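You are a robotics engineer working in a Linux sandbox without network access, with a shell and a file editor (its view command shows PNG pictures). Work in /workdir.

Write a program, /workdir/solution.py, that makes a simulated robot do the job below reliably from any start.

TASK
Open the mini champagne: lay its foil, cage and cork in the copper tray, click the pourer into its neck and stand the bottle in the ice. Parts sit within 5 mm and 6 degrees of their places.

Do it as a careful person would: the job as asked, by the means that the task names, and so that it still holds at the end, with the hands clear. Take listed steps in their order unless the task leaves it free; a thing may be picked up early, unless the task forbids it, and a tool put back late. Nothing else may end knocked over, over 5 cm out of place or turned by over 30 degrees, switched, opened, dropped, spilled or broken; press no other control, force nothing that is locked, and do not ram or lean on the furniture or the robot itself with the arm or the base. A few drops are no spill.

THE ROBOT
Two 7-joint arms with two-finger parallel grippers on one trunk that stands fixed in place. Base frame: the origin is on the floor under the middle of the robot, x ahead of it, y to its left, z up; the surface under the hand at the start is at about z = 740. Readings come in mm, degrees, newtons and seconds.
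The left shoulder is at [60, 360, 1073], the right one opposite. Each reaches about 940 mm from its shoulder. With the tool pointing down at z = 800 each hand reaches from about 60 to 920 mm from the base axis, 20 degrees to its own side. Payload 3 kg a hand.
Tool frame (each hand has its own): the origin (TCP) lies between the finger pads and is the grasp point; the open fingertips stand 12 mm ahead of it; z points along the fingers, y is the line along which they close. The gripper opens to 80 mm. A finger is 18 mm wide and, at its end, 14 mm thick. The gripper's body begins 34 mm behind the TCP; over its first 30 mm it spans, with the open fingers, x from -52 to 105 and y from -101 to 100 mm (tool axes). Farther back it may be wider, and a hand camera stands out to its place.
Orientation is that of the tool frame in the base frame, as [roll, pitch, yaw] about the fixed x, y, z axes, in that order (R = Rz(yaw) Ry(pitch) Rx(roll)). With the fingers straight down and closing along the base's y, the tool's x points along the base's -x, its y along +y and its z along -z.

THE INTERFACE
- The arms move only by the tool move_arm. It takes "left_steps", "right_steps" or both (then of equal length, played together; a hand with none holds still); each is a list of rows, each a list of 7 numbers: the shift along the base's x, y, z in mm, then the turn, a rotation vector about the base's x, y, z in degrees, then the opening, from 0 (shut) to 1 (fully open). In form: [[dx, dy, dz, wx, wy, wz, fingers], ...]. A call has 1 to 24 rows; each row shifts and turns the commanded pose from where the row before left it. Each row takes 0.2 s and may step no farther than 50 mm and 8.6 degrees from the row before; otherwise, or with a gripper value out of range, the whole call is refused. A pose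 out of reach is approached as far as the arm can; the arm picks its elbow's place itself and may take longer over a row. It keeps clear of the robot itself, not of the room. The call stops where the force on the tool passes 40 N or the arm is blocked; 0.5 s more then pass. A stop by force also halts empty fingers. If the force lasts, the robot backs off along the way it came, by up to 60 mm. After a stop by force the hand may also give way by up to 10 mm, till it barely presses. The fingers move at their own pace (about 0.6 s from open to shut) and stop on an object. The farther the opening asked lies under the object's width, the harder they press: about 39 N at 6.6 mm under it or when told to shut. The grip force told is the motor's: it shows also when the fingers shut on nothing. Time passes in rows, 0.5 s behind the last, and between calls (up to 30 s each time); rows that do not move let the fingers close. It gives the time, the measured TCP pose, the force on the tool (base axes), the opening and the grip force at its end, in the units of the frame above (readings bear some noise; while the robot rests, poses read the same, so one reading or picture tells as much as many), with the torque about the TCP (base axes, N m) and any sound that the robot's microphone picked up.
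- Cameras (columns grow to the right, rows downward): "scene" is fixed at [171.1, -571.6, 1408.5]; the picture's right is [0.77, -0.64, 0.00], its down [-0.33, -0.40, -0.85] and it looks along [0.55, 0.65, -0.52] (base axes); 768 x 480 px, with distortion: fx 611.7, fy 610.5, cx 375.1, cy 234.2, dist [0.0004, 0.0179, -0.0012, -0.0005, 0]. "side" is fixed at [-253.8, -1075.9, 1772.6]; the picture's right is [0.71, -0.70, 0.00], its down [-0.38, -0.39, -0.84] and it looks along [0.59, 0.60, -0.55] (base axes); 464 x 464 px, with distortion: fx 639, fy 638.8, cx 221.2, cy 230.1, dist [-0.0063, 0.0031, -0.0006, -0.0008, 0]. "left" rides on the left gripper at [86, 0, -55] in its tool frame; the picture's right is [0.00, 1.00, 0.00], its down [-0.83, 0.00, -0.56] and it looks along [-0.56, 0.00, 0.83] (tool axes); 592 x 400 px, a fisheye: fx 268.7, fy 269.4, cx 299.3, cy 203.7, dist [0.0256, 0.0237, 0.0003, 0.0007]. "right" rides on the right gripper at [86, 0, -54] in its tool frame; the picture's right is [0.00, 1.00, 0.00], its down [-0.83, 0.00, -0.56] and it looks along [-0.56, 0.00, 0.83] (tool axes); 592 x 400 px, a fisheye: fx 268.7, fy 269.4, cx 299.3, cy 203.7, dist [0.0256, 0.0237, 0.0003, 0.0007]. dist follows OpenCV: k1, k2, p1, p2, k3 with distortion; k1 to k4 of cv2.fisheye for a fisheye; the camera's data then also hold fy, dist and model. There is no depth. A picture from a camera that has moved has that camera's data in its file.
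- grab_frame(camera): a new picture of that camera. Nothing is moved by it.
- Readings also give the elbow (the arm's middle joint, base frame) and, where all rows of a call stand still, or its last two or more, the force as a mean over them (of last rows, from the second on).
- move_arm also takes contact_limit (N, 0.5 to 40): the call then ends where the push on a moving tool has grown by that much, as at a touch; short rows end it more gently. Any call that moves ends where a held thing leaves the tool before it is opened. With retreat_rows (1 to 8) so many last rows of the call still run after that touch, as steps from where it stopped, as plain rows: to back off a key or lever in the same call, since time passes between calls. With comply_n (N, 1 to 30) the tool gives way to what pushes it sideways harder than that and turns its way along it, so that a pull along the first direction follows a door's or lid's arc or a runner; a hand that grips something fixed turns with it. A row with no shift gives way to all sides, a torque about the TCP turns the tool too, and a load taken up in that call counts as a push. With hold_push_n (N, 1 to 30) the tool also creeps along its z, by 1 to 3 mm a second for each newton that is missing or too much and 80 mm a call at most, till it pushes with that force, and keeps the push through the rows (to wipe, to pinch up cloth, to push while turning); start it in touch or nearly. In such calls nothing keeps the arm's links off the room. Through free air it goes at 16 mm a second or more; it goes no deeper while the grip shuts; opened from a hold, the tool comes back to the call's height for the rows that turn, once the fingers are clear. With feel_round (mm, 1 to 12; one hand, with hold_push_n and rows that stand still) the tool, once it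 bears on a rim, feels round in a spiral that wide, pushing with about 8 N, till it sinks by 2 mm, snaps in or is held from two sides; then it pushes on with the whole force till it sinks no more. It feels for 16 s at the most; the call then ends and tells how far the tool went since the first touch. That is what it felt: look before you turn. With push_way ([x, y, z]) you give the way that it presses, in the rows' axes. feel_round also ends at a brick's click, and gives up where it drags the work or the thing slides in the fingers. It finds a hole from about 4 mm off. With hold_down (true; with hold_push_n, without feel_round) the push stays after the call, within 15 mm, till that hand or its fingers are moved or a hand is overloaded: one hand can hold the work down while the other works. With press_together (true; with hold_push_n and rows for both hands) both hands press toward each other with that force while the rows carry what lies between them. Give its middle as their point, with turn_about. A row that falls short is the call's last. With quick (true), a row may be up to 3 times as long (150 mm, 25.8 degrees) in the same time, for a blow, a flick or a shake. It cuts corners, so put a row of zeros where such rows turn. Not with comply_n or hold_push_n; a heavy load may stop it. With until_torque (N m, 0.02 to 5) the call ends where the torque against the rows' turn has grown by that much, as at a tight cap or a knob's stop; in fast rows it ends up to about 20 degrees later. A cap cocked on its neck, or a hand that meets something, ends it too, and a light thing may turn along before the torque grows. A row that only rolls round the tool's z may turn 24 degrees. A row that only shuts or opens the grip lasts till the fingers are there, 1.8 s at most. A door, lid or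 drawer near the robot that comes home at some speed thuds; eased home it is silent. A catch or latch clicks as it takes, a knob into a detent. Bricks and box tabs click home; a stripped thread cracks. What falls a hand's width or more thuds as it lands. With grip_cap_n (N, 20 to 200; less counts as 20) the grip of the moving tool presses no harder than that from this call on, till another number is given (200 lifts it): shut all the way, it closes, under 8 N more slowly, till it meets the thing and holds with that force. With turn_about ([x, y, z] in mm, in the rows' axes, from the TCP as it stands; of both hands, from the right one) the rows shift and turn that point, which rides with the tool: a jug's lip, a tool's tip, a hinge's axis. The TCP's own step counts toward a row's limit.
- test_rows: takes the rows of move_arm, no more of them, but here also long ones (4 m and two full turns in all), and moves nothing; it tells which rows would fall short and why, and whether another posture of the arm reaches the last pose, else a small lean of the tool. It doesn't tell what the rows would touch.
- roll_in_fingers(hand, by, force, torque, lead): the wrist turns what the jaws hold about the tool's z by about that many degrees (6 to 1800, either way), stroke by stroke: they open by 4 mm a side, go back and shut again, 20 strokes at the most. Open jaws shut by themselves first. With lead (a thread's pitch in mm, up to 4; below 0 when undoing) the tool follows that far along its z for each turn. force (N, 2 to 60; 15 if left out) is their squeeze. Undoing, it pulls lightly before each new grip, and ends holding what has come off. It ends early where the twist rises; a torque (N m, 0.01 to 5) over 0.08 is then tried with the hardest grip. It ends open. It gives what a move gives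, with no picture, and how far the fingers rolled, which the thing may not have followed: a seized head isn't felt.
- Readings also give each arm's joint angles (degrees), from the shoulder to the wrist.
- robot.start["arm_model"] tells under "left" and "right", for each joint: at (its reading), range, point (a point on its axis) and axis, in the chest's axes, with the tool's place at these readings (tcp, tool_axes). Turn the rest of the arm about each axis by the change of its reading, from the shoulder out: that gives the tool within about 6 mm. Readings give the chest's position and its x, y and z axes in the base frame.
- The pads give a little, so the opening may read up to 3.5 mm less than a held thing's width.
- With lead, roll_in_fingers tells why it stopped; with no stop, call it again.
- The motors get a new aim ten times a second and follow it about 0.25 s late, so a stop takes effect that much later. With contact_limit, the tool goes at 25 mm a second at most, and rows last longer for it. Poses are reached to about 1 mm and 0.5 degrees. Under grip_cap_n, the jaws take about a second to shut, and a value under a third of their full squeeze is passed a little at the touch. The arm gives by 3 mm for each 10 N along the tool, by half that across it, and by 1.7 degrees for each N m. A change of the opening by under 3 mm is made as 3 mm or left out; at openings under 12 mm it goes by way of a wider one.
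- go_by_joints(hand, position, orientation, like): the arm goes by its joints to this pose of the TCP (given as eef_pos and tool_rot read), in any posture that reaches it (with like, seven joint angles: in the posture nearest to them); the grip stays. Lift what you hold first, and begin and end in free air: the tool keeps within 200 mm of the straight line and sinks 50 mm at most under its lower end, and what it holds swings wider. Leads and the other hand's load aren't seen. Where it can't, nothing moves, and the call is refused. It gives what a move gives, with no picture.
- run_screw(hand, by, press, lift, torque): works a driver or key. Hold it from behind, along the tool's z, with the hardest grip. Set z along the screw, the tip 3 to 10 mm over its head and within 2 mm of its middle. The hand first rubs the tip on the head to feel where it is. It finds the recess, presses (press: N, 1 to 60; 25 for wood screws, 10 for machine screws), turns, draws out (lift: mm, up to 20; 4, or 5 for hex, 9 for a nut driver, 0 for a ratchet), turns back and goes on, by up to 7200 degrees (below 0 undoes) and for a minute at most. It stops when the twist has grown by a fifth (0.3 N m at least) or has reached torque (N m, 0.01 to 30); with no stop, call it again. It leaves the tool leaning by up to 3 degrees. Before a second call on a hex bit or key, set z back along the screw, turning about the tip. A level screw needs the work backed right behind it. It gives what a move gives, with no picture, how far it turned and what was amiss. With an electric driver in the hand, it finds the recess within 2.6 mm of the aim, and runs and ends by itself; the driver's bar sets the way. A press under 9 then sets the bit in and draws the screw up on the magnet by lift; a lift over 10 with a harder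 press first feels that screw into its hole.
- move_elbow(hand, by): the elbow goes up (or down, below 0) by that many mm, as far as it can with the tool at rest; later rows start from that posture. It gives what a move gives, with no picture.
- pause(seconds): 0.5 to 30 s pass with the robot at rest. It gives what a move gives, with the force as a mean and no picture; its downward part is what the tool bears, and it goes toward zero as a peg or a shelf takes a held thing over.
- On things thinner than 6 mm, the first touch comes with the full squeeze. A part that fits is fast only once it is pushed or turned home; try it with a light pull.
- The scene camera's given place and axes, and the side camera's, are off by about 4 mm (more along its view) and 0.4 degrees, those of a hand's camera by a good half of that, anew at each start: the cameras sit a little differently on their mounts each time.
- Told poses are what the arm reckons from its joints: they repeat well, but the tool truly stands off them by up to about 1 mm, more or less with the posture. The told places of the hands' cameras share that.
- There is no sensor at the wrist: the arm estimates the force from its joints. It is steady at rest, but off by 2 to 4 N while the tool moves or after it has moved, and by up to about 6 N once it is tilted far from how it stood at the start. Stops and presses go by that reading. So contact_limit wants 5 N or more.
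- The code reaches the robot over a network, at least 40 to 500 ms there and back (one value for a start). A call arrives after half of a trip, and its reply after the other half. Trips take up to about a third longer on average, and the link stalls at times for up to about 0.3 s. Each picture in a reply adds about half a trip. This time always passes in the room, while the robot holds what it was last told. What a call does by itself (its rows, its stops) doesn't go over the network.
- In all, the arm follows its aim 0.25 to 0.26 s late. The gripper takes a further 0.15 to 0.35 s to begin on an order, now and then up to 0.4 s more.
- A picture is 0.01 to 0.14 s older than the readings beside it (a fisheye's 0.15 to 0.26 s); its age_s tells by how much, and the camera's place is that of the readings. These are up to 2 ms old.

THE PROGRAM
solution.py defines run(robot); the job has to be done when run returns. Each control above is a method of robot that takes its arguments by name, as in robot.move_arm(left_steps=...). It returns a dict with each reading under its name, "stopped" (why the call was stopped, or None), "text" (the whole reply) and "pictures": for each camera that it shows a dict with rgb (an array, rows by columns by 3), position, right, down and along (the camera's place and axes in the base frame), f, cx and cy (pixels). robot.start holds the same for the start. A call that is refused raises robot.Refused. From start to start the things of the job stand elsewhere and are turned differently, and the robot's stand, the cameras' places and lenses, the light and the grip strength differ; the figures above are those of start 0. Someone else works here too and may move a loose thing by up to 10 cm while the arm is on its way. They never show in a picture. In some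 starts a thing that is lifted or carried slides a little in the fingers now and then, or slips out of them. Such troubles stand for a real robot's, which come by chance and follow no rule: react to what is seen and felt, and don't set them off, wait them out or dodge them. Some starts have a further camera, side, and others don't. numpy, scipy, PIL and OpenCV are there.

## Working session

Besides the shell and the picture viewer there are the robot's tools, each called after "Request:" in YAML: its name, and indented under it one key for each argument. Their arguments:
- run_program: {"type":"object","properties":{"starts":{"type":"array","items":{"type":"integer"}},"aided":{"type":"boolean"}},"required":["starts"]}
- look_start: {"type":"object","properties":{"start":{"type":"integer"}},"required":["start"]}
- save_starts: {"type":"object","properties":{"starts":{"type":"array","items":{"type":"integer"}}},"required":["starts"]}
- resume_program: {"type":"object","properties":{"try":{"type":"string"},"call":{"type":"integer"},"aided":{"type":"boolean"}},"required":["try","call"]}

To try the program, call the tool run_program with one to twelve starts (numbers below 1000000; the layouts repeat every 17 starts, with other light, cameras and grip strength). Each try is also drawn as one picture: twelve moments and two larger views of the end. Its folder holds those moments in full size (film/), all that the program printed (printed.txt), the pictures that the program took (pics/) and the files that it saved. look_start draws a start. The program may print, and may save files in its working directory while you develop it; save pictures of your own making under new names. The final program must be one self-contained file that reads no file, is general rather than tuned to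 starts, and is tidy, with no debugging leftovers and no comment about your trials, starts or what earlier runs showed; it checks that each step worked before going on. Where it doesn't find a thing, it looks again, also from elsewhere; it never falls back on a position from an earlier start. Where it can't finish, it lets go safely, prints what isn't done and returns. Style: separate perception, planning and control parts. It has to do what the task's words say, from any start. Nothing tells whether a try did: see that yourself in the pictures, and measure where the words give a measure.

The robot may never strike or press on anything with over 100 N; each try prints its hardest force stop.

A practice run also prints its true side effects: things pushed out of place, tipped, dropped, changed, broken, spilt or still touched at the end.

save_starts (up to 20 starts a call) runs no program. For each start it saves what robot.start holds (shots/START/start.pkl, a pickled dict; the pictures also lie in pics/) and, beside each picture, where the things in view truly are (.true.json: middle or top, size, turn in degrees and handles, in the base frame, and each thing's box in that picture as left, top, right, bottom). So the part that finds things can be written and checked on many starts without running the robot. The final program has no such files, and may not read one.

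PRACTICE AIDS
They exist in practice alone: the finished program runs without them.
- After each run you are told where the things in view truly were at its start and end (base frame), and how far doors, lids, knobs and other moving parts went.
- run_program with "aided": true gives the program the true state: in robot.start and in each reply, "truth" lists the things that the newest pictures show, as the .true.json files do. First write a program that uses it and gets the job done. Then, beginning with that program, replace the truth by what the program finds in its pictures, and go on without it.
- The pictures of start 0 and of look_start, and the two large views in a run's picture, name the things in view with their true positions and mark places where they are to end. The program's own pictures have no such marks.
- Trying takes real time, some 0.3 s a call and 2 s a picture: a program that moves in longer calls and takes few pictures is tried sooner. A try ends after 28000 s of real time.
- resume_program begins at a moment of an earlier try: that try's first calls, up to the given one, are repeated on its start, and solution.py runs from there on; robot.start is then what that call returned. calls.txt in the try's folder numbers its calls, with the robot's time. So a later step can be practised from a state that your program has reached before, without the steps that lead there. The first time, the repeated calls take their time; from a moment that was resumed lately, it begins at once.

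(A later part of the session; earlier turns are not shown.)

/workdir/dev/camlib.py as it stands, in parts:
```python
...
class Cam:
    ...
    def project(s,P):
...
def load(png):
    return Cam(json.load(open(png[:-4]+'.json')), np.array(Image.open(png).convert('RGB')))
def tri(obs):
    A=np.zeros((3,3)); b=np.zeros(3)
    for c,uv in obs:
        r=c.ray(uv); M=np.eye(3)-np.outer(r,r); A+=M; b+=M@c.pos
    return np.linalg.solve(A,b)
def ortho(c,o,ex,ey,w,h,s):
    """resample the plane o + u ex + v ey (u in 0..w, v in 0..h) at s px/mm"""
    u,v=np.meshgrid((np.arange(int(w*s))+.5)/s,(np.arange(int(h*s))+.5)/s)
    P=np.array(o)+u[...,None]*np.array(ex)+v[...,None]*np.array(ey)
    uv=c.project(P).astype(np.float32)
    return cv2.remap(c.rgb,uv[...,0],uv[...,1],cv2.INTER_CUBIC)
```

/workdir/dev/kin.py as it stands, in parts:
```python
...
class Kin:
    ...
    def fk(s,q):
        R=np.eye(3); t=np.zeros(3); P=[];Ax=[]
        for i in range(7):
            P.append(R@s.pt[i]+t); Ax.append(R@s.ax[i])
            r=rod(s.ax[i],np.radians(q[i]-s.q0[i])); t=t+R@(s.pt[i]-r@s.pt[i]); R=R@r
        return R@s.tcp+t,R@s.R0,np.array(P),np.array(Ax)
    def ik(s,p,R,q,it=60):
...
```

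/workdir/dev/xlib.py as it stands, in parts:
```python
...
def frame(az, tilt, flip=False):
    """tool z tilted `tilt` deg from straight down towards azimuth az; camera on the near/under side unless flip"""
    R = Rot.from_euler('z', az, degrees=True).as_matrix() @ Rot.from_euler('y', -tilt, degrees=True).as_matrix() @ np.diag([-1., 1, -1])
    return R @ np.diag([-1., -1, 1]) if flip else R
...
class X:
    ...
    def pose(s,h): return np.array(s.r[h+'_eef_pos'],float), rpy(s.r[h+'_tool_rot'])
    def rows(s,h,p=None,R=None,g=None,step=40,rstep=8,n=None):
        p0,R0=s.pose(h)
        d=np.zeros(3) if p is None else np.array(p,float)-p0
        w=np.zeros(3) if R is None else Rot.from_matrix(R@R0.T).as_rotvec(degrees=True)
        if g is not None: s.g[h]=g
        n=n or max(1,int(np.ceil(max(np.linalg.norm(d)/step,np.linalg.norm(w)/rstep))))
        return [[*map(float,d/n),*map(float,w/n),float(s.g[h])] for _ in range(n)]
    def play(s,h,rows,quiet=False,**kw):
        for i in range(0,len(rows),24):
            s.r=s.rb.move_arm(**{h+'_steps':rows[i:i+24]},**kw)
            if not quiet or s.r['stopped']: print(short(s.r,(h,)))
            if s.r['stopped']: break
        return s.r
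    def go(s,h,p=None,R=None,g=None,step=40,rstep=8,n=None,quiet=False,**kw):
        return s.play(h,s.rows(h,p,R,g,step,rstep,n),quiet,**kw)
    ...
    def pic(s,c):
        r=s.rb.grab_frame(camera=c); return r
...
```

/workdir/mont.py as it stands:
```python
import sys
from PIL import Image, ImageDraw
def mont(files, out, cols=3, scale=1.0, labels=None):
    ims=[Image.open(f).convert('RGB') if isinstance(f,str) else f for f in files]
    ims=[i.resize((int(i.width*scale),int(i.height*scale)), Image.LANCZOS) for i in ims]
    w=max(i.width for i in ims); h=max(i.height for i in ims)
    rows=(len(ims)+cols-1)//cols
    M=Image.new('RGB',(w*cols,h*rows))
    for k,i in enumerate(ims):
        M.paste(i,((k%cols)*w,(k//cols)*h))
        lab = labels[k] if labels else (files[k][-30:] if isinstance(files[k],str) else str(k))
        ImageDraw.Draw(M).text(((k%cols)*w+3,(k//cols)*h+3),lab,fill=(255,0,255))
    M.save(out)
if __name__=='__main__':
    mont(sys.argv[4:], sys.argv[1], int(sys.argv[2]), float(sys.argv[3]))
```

View /workdir/view/a.png

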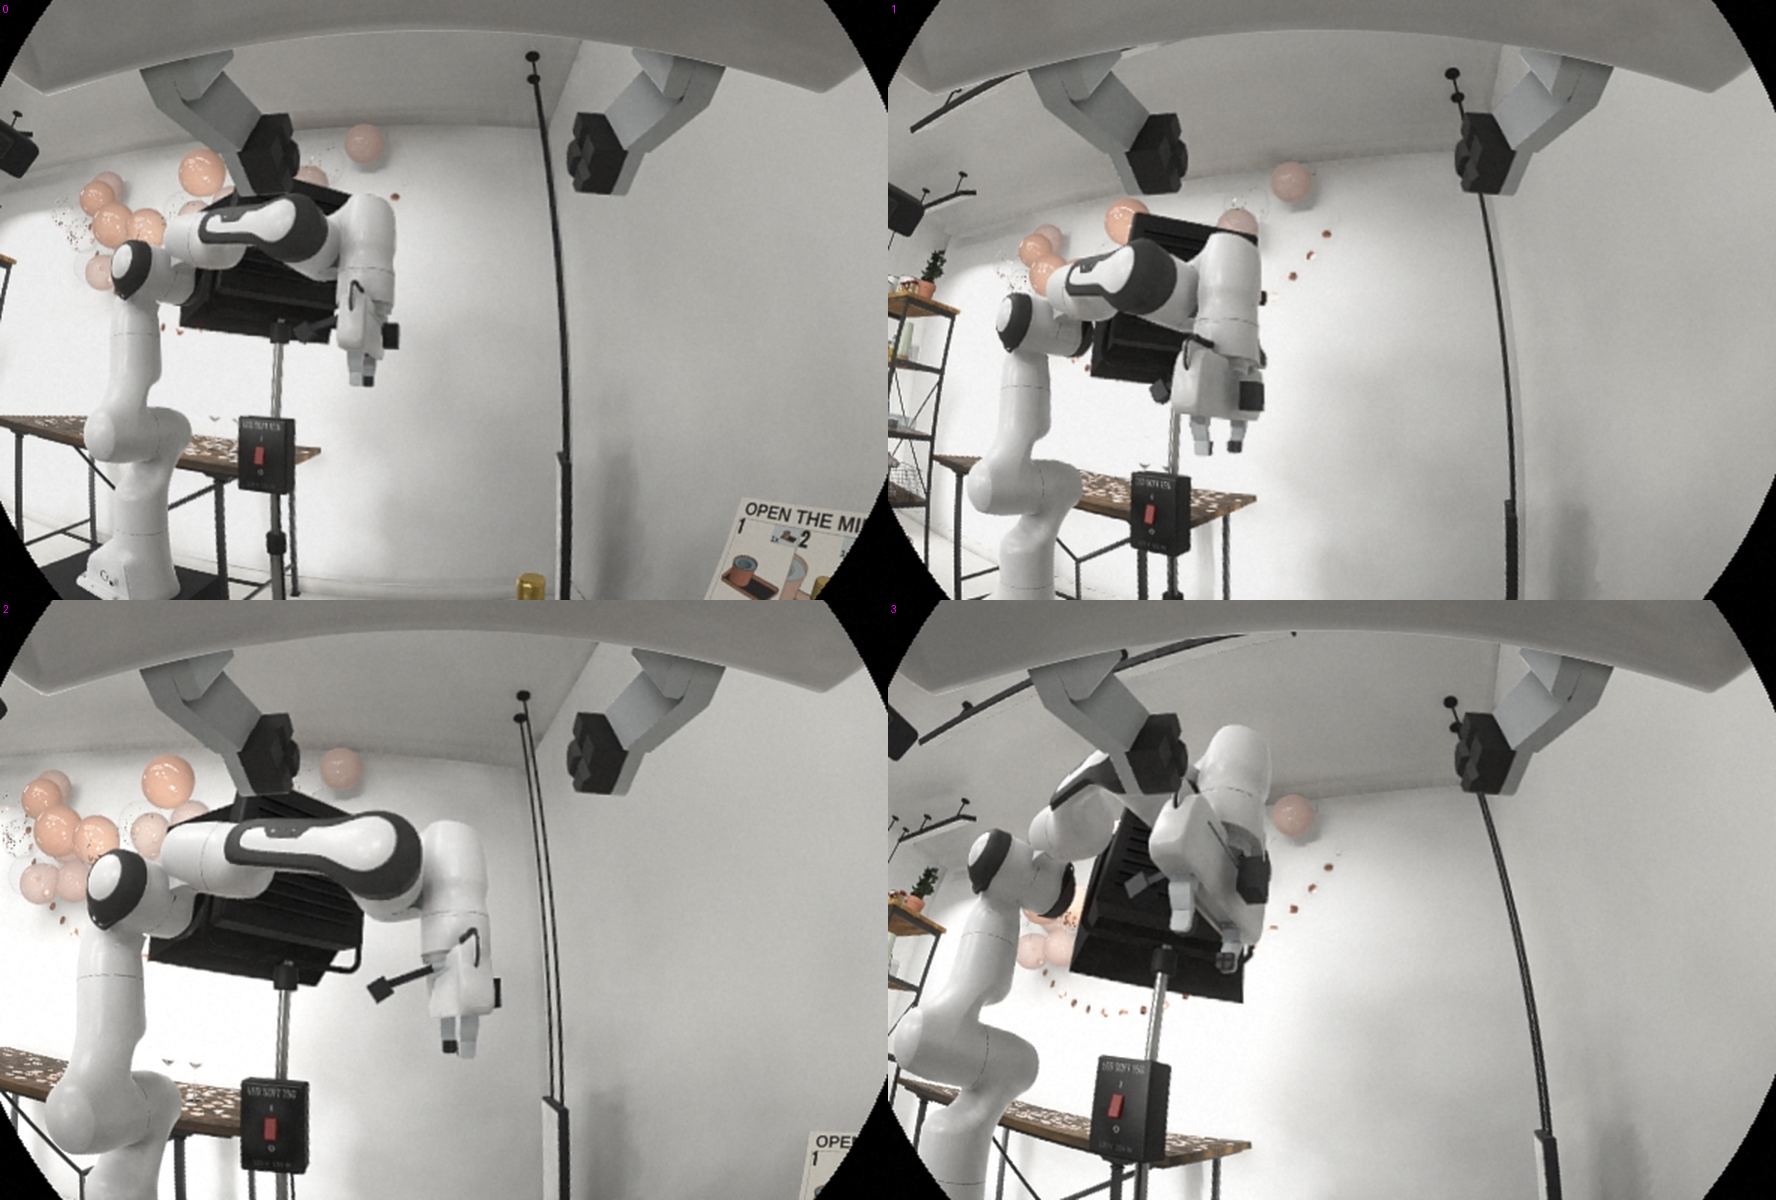

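```bash
cd /workdir/dev; cat > room.py <<'E'
from camlib import *
import glob,sys
from kin import *
np.set_printoptions(precision=0,suppress=True,linewidth=200)
cs=[load(f) for f in sorted(glob.glob('../runs/011_start1/pics/*right.png'))[1:]]
def T(n,o):
    obs=[(cs[k],(591.5-x/1.5,399.5-y/1.5)) for k,(x,y) in o.items()]; p=tri(obs)
    print(n,p,[round(np.linalg.norm(c.project(p)-uv),1) for c,uv in obs])
T('switch',{0:(260,455),1:(262,514),2:(270,529),3:(226,505)})
T('poletop',{0:(279,330),2:(286,375),3:(274,358)})
T('low right',{2:(321,385),3:(355,402)})
T('low left',{0:(180,326),1:(202,372),2:(148,360),3:(182,368)})
T('flag',{0:(568,455),1:(628,503),2:(565,508),3:(668,538)})
T('wiretop',{0:(533,57),1:(564,73),2:(523,95),3:(563,102)})
st=pickle.load(open('../shots/1/start.pkl','rb')); K=Kin(st,'left')
for q in ([7.5,-3.5,2.5,118.7,39.3,81.8,25.4],[7.7,-3.3,2.5,118.1,48.4,84.4,32.1]): print(K.fk(q)[2])
st=pickle.load(open('../shots/5/start.pkl','rb')); K=Kin(st,'left'); print(K.fk([-0.9,-35.0,-9.8,127.6,-5.2,87.8,-10.7])[2])
sys.path.insert(0,'..'); from mont import mont
ims=[]
for s in range(17):
    c=load(f'../shots/{s}/pics/000_left.png'); im=ortho(c,(1300,900,740),(0,-1,0),(-1,0,0),1500,1300,.25)
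    for x in range(0,1300,100): im[int((1300-x)*.25)-1,::4]=(0,255,255) if x%500 else (255,0,0)
    for y in range(-500,900,100): im[::4,int((900-y)*.25)]=(0,255,255) if y%500 else (255,0,0)
    ims.append(Image.fromarray(im))
mont(ims,'../view/a.png',5)
E
python3 room.py
```

```text
switch [ 269.  505. 1040.] [np.float64(0.6), np.float64(0.6), np.float64(0.6), np.float64(0.9)]
poletop [ 270.  583. 1327.] [np.float64(0.3), np.float64(0.2), np.float64(0.1)]
low right [ 294.  978. 1346.] [np.float64(0.9), np.float64(1.0)]
low left [-117.  713. 1353.] [np.float64(1.0), np.float64(1.6), np.float64(1.5), np.float64(0.6)]
flag [1164. 1201.  927.] [np.float64(2.3), np.float64(4.4), np.float64(3.0), np.float64(4.0)]
wiretop [1160. 1214. 2902.] [np.float64(0.6), np.float64(0.2), np.float64(0.4), np.float64(0.1)]
[[  60.  360. 1073.]
 [  60.  360. 1073.]
 [  41.  363. 1388.]
 [ 122.  348. 1394.]
 [ 499.  282. 1305.]
 [ 499.  282. 1305.]
 [ 550.  214. 1196.]]
[[  60.  360. 1073.]
 [  60.  360. 1073.]
 [  42.  363. 1389.]
 [ 123.  348. 1393.]
 [ 500.  280. 1307.]
 [ 500.  280. 1307.]
 [ 548.  198. 1207.]]
[[  60.  360. 1073.]
 [  60.  360. 1073.]
 [-121.  357. 1332.]
 [ -55.  372. 1378.]
 [ 327.  439. 1440.]
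 [ 327.  439. 1440.]
 [ 413.  451. 1332.]]
```

View /workdir/view/a.png

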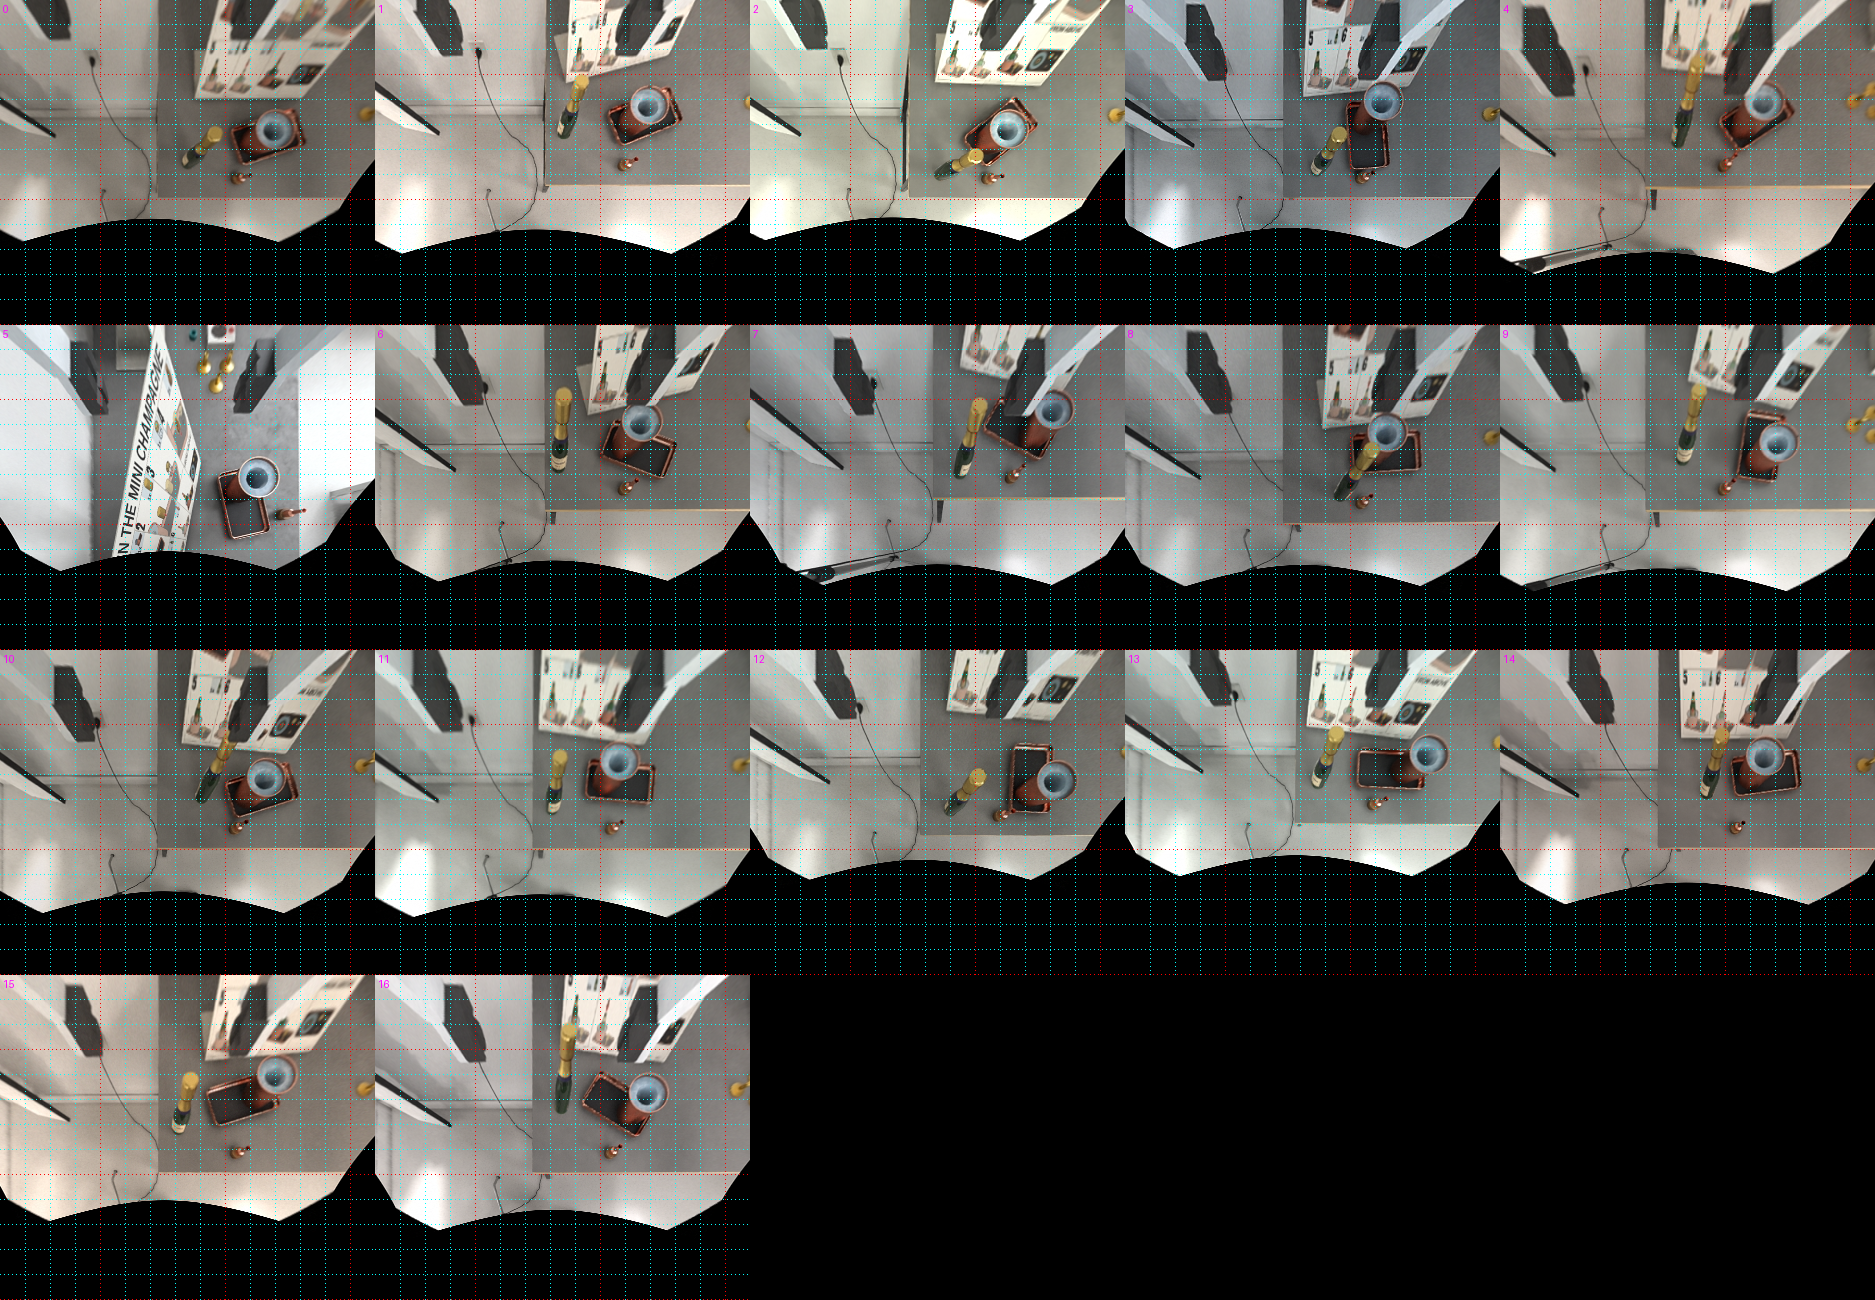

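```bash
cd /workdir
cat > dev/x6.py <<'E'
def torpy(R): return [float(v) for v in Rot.from_matrix(R).as_euler('xyz',degrees=True)]
def run(robot):
    x=X(robot)
    x.go('right',[600,-350,1250],frame(0,0),quiet=True)
    x.go('left',[420,120,850],frame(-30,0),quiet=True); print(x.r['left_elbow'], x.r['left_joint angles'])
    for by in (-40,-40):
        x.r=robot.move_elbow(hand='left',by=by); print(x.r['left_elbow'], x.r['left_joint angles'], x.r['stopped'])
    for p,az,t in (([650,-250,1300],100,75),([750,50,1350],120,75),([700,150,1400],130,75),([600,0,1550],100,70),([400,0,1600],80,70),([300,-100,1550],70,70)):
        x.go('right',p,frame(az,t),quiet=True); x.by('right',(0,0,0),quiet=True); x.pic('right')
E
cat dev/xlib.py dev/x6.py > solution.py
```

```text
(no output)
```

Request:
run_program:
  starts: [7]

```text
start 7: the program ran to its end; ended at 30 s after 22 calls; force stops 0; side effects: none; picture: runs/012_start7/film.png
truly, at the start (base frame, mm): chiller tray middle [873.0, -170.0, 788.0], turned 61.0 degrees; mini champagne bottle middle [709.0, 62.0, 835.0], turned -32.0 degrees; gold foil middle [709.0, 62.0, 932.0], turned -32.0 degrees; copper pourer middle [685.0, -140.0, 777.0], turned -90.0 degrees
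truly, at the end (base frame, mm): chiller tray middle [873.0, -170.0, 788.0], turned 61.0 degrees; mini champagne bottle middle [709.0, 62.0, 835.0], turned -32.0 degrees; gold foil middle [709.0, 62.0, 932.0], turned -32.0 degrees; copper pourer middle [685.0, -140.0, 777.0], turned -90.0 degrees
[161.9, 301.0, 1377.0] [22.9, 6.6, 10.3, 150.3, -3.8, 23.1, 6.4]
[173.0, 317.9, 1377.0] [-2.5, 7.9, 34.2, 150.2, -12.0, 23.6, 12.4] stopped (left hand): the arm was blocked (forearm on something outside); the commanded pose is now the measured one
[172.9, 318.9, 1376.9] [-2.6, 8.0, 34.4, 150.2, -12.5, 23.6, 12.8] stopped (left hand): the arm was blocked; the commanded pose is now the measured one
t=13.5 stop=stopped in row 3 (left hand): the arm was blocked (forearm on something outside); the commanded pose is now the measured one
   r p=[658.3, -224.4, 1304.5] r=[179.0, 74.7, -79.2] F=[-3.7, -1.7, 4.4] M=[-0.61, -0.02, -0.25] w=80.0 g=0.0 q=[-1.1, 16.3, -7.8, 82.2, 73.2, 107.4, -103.8]
```

```bash
cd /workdir; python3 -c "
from mont import *; import glob
fs=sorted(glob.glob('runs/012_start7/pics/*right.png'))[1:]
mont([Image.open(f).rotate(180).crop((96,70,496,400)) for f in fs],'view/a.png',3,1.5)"
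```

```text
(no output)
```

View /workdir/view/a.png

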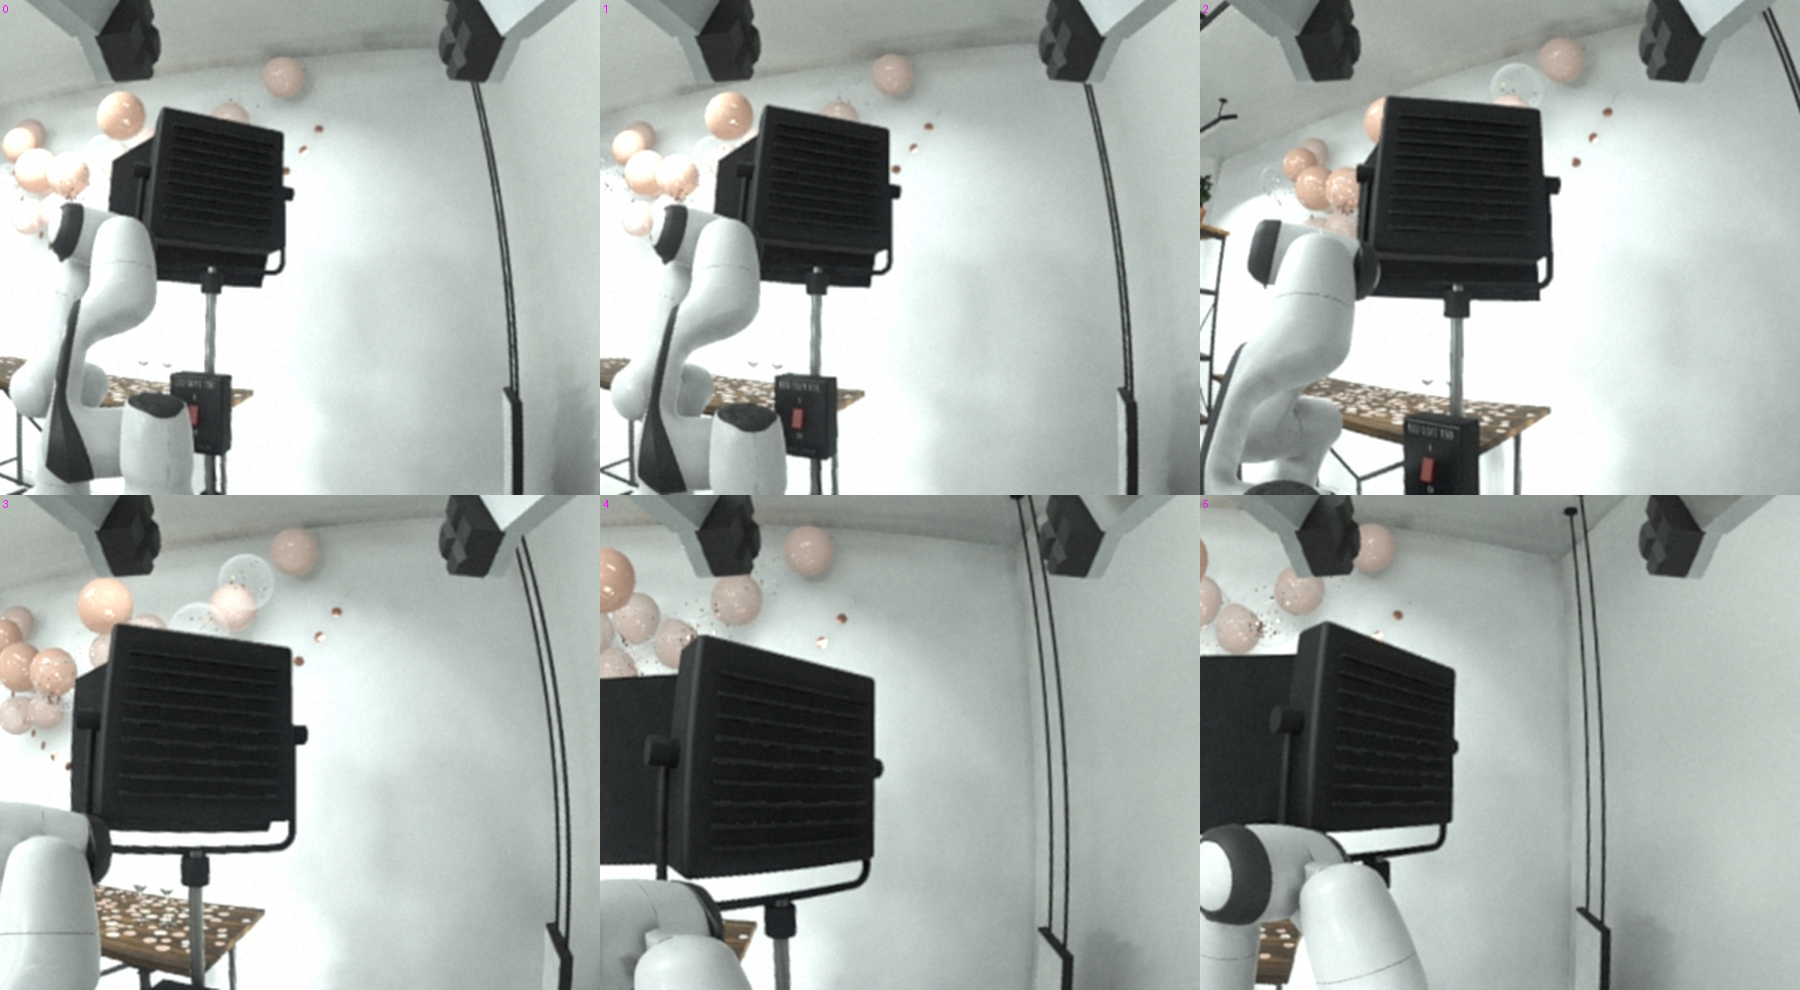

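```bash
cd /workdir/dev; cat > room.py <<'E'
from camlib import *
import glob,sys
from kin import *
np.set_printoptions(precision=0,suppress=True,linewidth=200)
cs=[load(f) for f in sorted(glob.glob('../runs/012_start7/pics/*right.png'))[1:]]
def T(n,o):
    obs=[(cs[k],(591.5-(96+(x-600*(k%3))/1.5),399.5-(70+(y-495*(k//3))/1.5))) for k,(x,y) in o.items()]; p=tri(obs)
    print(n,p,[float(round(np.linalg.norm(c.project(p)-uv),1)) for c,uv in obs])
T('back top left',{0:(163,107),2:(1386,97),3:(116,624),4:(697,635),5:(1329,622)})
T('back top right',{0:(283,131),2:(1539,110),3:(291,648),4:(874,678),5:(1455,668)})
T('back low left',{3:(104,818),4:(689,877)})
T('back low right',{0:(283,247),2:(1545,255),3:(295,820),4:(873,856),5:(1452,821)})
T('knob left',{0:(140,172),2:(1363,175),3:(84,719),4:(654,750),5:(1279,719)})
T('knob right',{0:(290,193),2:(1555,185),3:(302,734),4:(879,768)})
T('yoke right',{0:(281,270),2:(1548,284),3:(289,845),4:(863,882),5:(1441,845)})
T('yoke mid',{0:(211,272),2:(1457,290),3:(195,851),4:(780,899)})
T('switch',{0:(194,416),2:(1428,469)})
T('box top left',{0:(171,374),2:(1404,419)})
T('box top right',{0:(222,377),2:(1469,420)})
for s in (7,13,1,6,0):
  st=pickle.load(open(f'../shots/{s}/start.pkl','rb')); K=Kin(st,'left'); print(s,K.fk(K.q0)[2][2:5].ravel())
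E
python3 room.py
```

```text
back top left [ 215.  421. 1721.] [0.4, 0.6, 0.6, 2.9, 1.9]
back top right [ 471.  616. 1725.] [0.2, 1.3, 0.3, 0.4, 1.1]
back low left [ 214.  438. 1409.] [0.0, 0.0]
back low right [ 474.  615. 1413.] [0.5, 1.2, 1.9, 0.9, 0.2]
knob left [ 158.  444. 1568.] [1.7, 0.7, 1.3, 0.8, 1.0]
knob right [ 484.  656. 1565.] [0.3, 1.1, 0.7, 1.3]
yoke right [ 460.  651. 1361.] [0.9, 0.6, 0.4, 1.1, 0.5]
yoke mid [ 315.  560. 1351.] [0.9, 0.9, 1.2, 1.7]
switch [ 319.  465. 1035.] [0.7, 0.8]
box top left [ 267.  466. 1117.] [0.2, 0.3]
box top right [ 353.  541. 1111.] [0.5, 0.6]
7 [ -11.  383. 1380.   61.  349. 1400.  413.  187. 1337.]
13 [  88.  355. 1388.  167.  335. 1380.  546.  236. 1343.]
1 [  -6.  368. 1382.   73.  351. 1399.  457.  271. 1415.]
6 [ -15.  376. 1380.   60.  348. 1400.  425.  217. 1337.]
0 [  25.  363. 1387.  106.  353. 1396.  496.  305. 1386.]
```

```bash
cd /workdir
cat > dev/x7.py <<'E'
def torpy(R): return [float(v) for v in Rot.from_matrix(R).as_euler('xyz',degrees=True)]
def run(robot):
    x=X(robot); K={h:Kin(robot.start,h) for h in ('left','right')}; log=[]
    np.set_printoptions(precision=1,suppress=True,linewidth=200)
    def joints(h,p,R,seed):
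        q,e=K[h].ik(np.array(p,float),R,seed); t=x.r['time']
        x.r=robot.go_by_joints(hand=h,position=[float(v) for v in p],orientation=torpy(R),like=[float(v) for v in q])
        print('J',q,round(e,1),np.array(x.r[h+'_joint angles'])-q,x.r[h+'_elbow'],x.r[h+'_eef_pos'],x.r['stopped'],round(x.r['time']-t,1))
    def cart(h,p,R):
        q=np.array(x.r[h+'_joint angles']); p0,R0=x.pose(h); rows=x.rows(h,p,R); q0=q.copy()
        for r in rows:
            for k in range(2):
                p0=p0+np.array(r[:3])/2; R0=Rot.from_rotvec(np.array(r[3:6])/2,degrees=True).as_matrix()@R0; q,e=K[h].ik(p0,R0,q)
        x.play(h,rows,quiet=True); log.append((h,q0,rows,x.r[h+'_joint angles']))
        print('C',np.array(x.r[h+'_joint angles']),'pred err',np.array(x.r[h+'_joint angles'])-q,x.r[h+'_elbow'],K[h].fk(q)[2][3])
    x.go('right',[550,-400,1200],frame(0,0),quiet=True)
    joints('left',[520,150,1150],frame(0,0),[70,25,-50,120,0,70,20])
    cart('left',[520,150,1150],frame(0,0))
    cart('left',[600,100,1100],frame(0,0))
    cart('left',[450,150,1150],frame(0,0))
    RL=frame(-60,90,True)
    joints('left',[580,200,1050],RL,[35,30,-25,124,130,85,12])
    cart('left',[580,250,900],RL)
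    cart('left',[580,200,1050],RL)
    cart('left',[640,100,1050],frame(-90,90,True))
    cart('left',[600,100,1100],frame(-30,0))
    cart('left',[500,200,1100],frame(0,0))
    joints('right',[600,-200,1100],frame(10,30,True),[10,10,5,110,0,50,-170])
    cart('right',[850,-200,1000],frame(10,40,True))
    cart('right',[800,-100,1000],frame(60,40,True))
    cart('right',[600,-100,1100],frame(30,10,True))
    cart('right',[600,-150,1100],frame(-60,0))
    cart('right',[600,-150,1100],frame(80,70))
    cart('right',[800,-150,1100],frame(20,60))
    pickle.dump(log,open('iklog.pkl','wb'))
E
cat dev/xlib.py dev/kin.py dev/x7.py > solution.py
```

```text
(no output)
```

Request:
run_program:
  starts: [14]

```text
start 14: the program ran to its end; ended at 43 s after 18 calls; force stops 0; side effects: none; picture: runs/013_start14/film.png
truly, at the start (base frame, mm): chiller tray middle [798.0, -154.0, 788.0], turned -82.0 degrees; mini champagne bottle middle [730.0, 74.0, 835.0], turned -167.0 degrees; gold foil middle [730.0, 74.0, 932.0], turned -167.0 degrees; copper pourer middle [585.0, -40.0, 777.0], turned -90.0 degrees
truly, at the end (base frame, mm): chiller tray middle [798.0, -154.0, 788.0], turned -82.0 degrees; mini champagne bottle middle [730.0, 74.0, 835.0], turned -167.0 degrees; gold foil middle [730.0, 74.0, 932.0], turned -167.0 degrees; copper pourer middle [585.0, -40.0, 777.0], turned -90.0 degrees
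]
C [ 83.2 -18.4 -49.3 122.3 -15.7  70.6  40.2] pred err [ 4.7 11.2 -7.1 -5.9  4.3 -4.9 -5.3] [116.1, 415.9, 1390.0] [  93.9  471.8 1378.1]
solution.py:89: UserWarning: Gimbal lock detected. Setting third angle to zero since it is not possible to uniquely determine all angles.
  joints('left',[580,200,1050],RL,[35,30,-25,124,130,85,12])
J [ 33.4   0.6 -32.8 143.8 115.8  73.   31.9] 0.0 [ 4.7  0.  -4.8 -0.  -0.1 -0.1  0. ] [145.0, 356.9, 1388.1] [580.1, 200.5, 1049.9] None 4.0
C [ 22.6  28.  -30.3 139.1 118.1  95.   20.5] pred err [-6.5 -2.   6.3 -0.4 -2.2 -2.9 -1.4] [270.9, 316.9, 1319.1] [ 272.3  298.  1313.5]
C [ 29.2   0.4 -28.5 143.9 115.7  72.6  31.9] pred err [-1.8 -0.2  2.   0.1 -0.  -0.3  0. ] [144.9, 357.9, 1388.1] [ 145.2  357.6 1388.4]
C [ 30.3  24.9 -27.7 114.  101.5  94.8  44.6] pred err [ 2.1  0.5 -2.5 -0.1  0.9  1.   0.1] [250.9, 292.0, 1329.0] [ 251.4  297.  1330.2]
C [ 58.8   9.7 -35.3 103.7   6.   68.9  -8.2] pred err [-1.6  0.1  1.7 -0.6 -0.2  0.7  0.3] [163.1, 282.1, 1373.1] [ 161.4  282.3 1373.8]
t=23.8 stop=stopped in row 4 (left hand): the arm was blocked (forearm on something outside); the commanded pose is now the measured one
   l p=[510.0, 177.6, 1095.9] r=[179.6, 0.4, 177.7] F=[0.6, 0.4, 0.9] M=[-0.17, 0.05, 0.09] w=80.1 g=0.1 q=[59.3, -14.5, -34.7, 128.0, -9.7, 64.1, 27.4]
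C [ 59.3 -14.5 -34.7 128.   -9.7  64.1  27.4] pred err [ 2.6  3.7 -0.8 -2.5  1.3 -1.1 -1.4] [92.8, 395.9, 1396.1] [  80.2  413.1 1394.7]
J [  10.5  -10.     6.   136.5   -5.8   23.7 -168.6] 0.1 [ 1.6  0.1 -1.5 -0.  -0.6 -0.   0.6] [84.9, -347.9, 1398.2] [600.3, -200.0, 1099.6] None 4.7
C [   7.5   36.5    3.9   92.1  -11.    11.5 -170.3] pred err [-0.9 -0.1  1.   0.1 -1.7 -0.   1.1] [310.9, -320.9, 1277.9] [ 311.3 -318.6 1277.7]
C [ -32.6   61.2   66.5   88.1  -38.8   33.4 -209. ] pred err [ 0.1  0.4  0.3 -0.2 -0.1  0.5  0. ] [347.0, -454.1, 1195.9] [ 346.8 -454.2 1198. ]
C [ -53.8   22.7   87.   112.7  -27.4   58.4 -166.2] pred err [-0.7  4.9  2.6 -0.4 -6.2  1.9  3.8] [200.9, -412.8, 1363.0] [ 188.2 -394.  1371.6]
C [ -35.9   94.5  122.4  103.2  -87.2  119.6 -209. ] pred err [-2.2 -2.6 -3.   1.1  2.8 -6.4  0. ] [359.1, -490.2, 1091.9] [ 363.2 -481.3 1081.5]
C [ -35.8   94.4  122.3  103.1  -87.   119.6 -208.9] pred err [ 37.2  -4.6  31.6 -30.9  -2.6  94.6   0.1] [358.8, -489.8, 1093.1] [ 230.  -634.8 1024.6]
C [ -35.8   94.4  122.3  103.1  -87.   119.6 -208.9] pred err [-45.3  61.2 120.   30.8  68.5 136.    0.1] [358.8, -489.8, 1093.1] [ 298.1 -316.8 1292.6]
```

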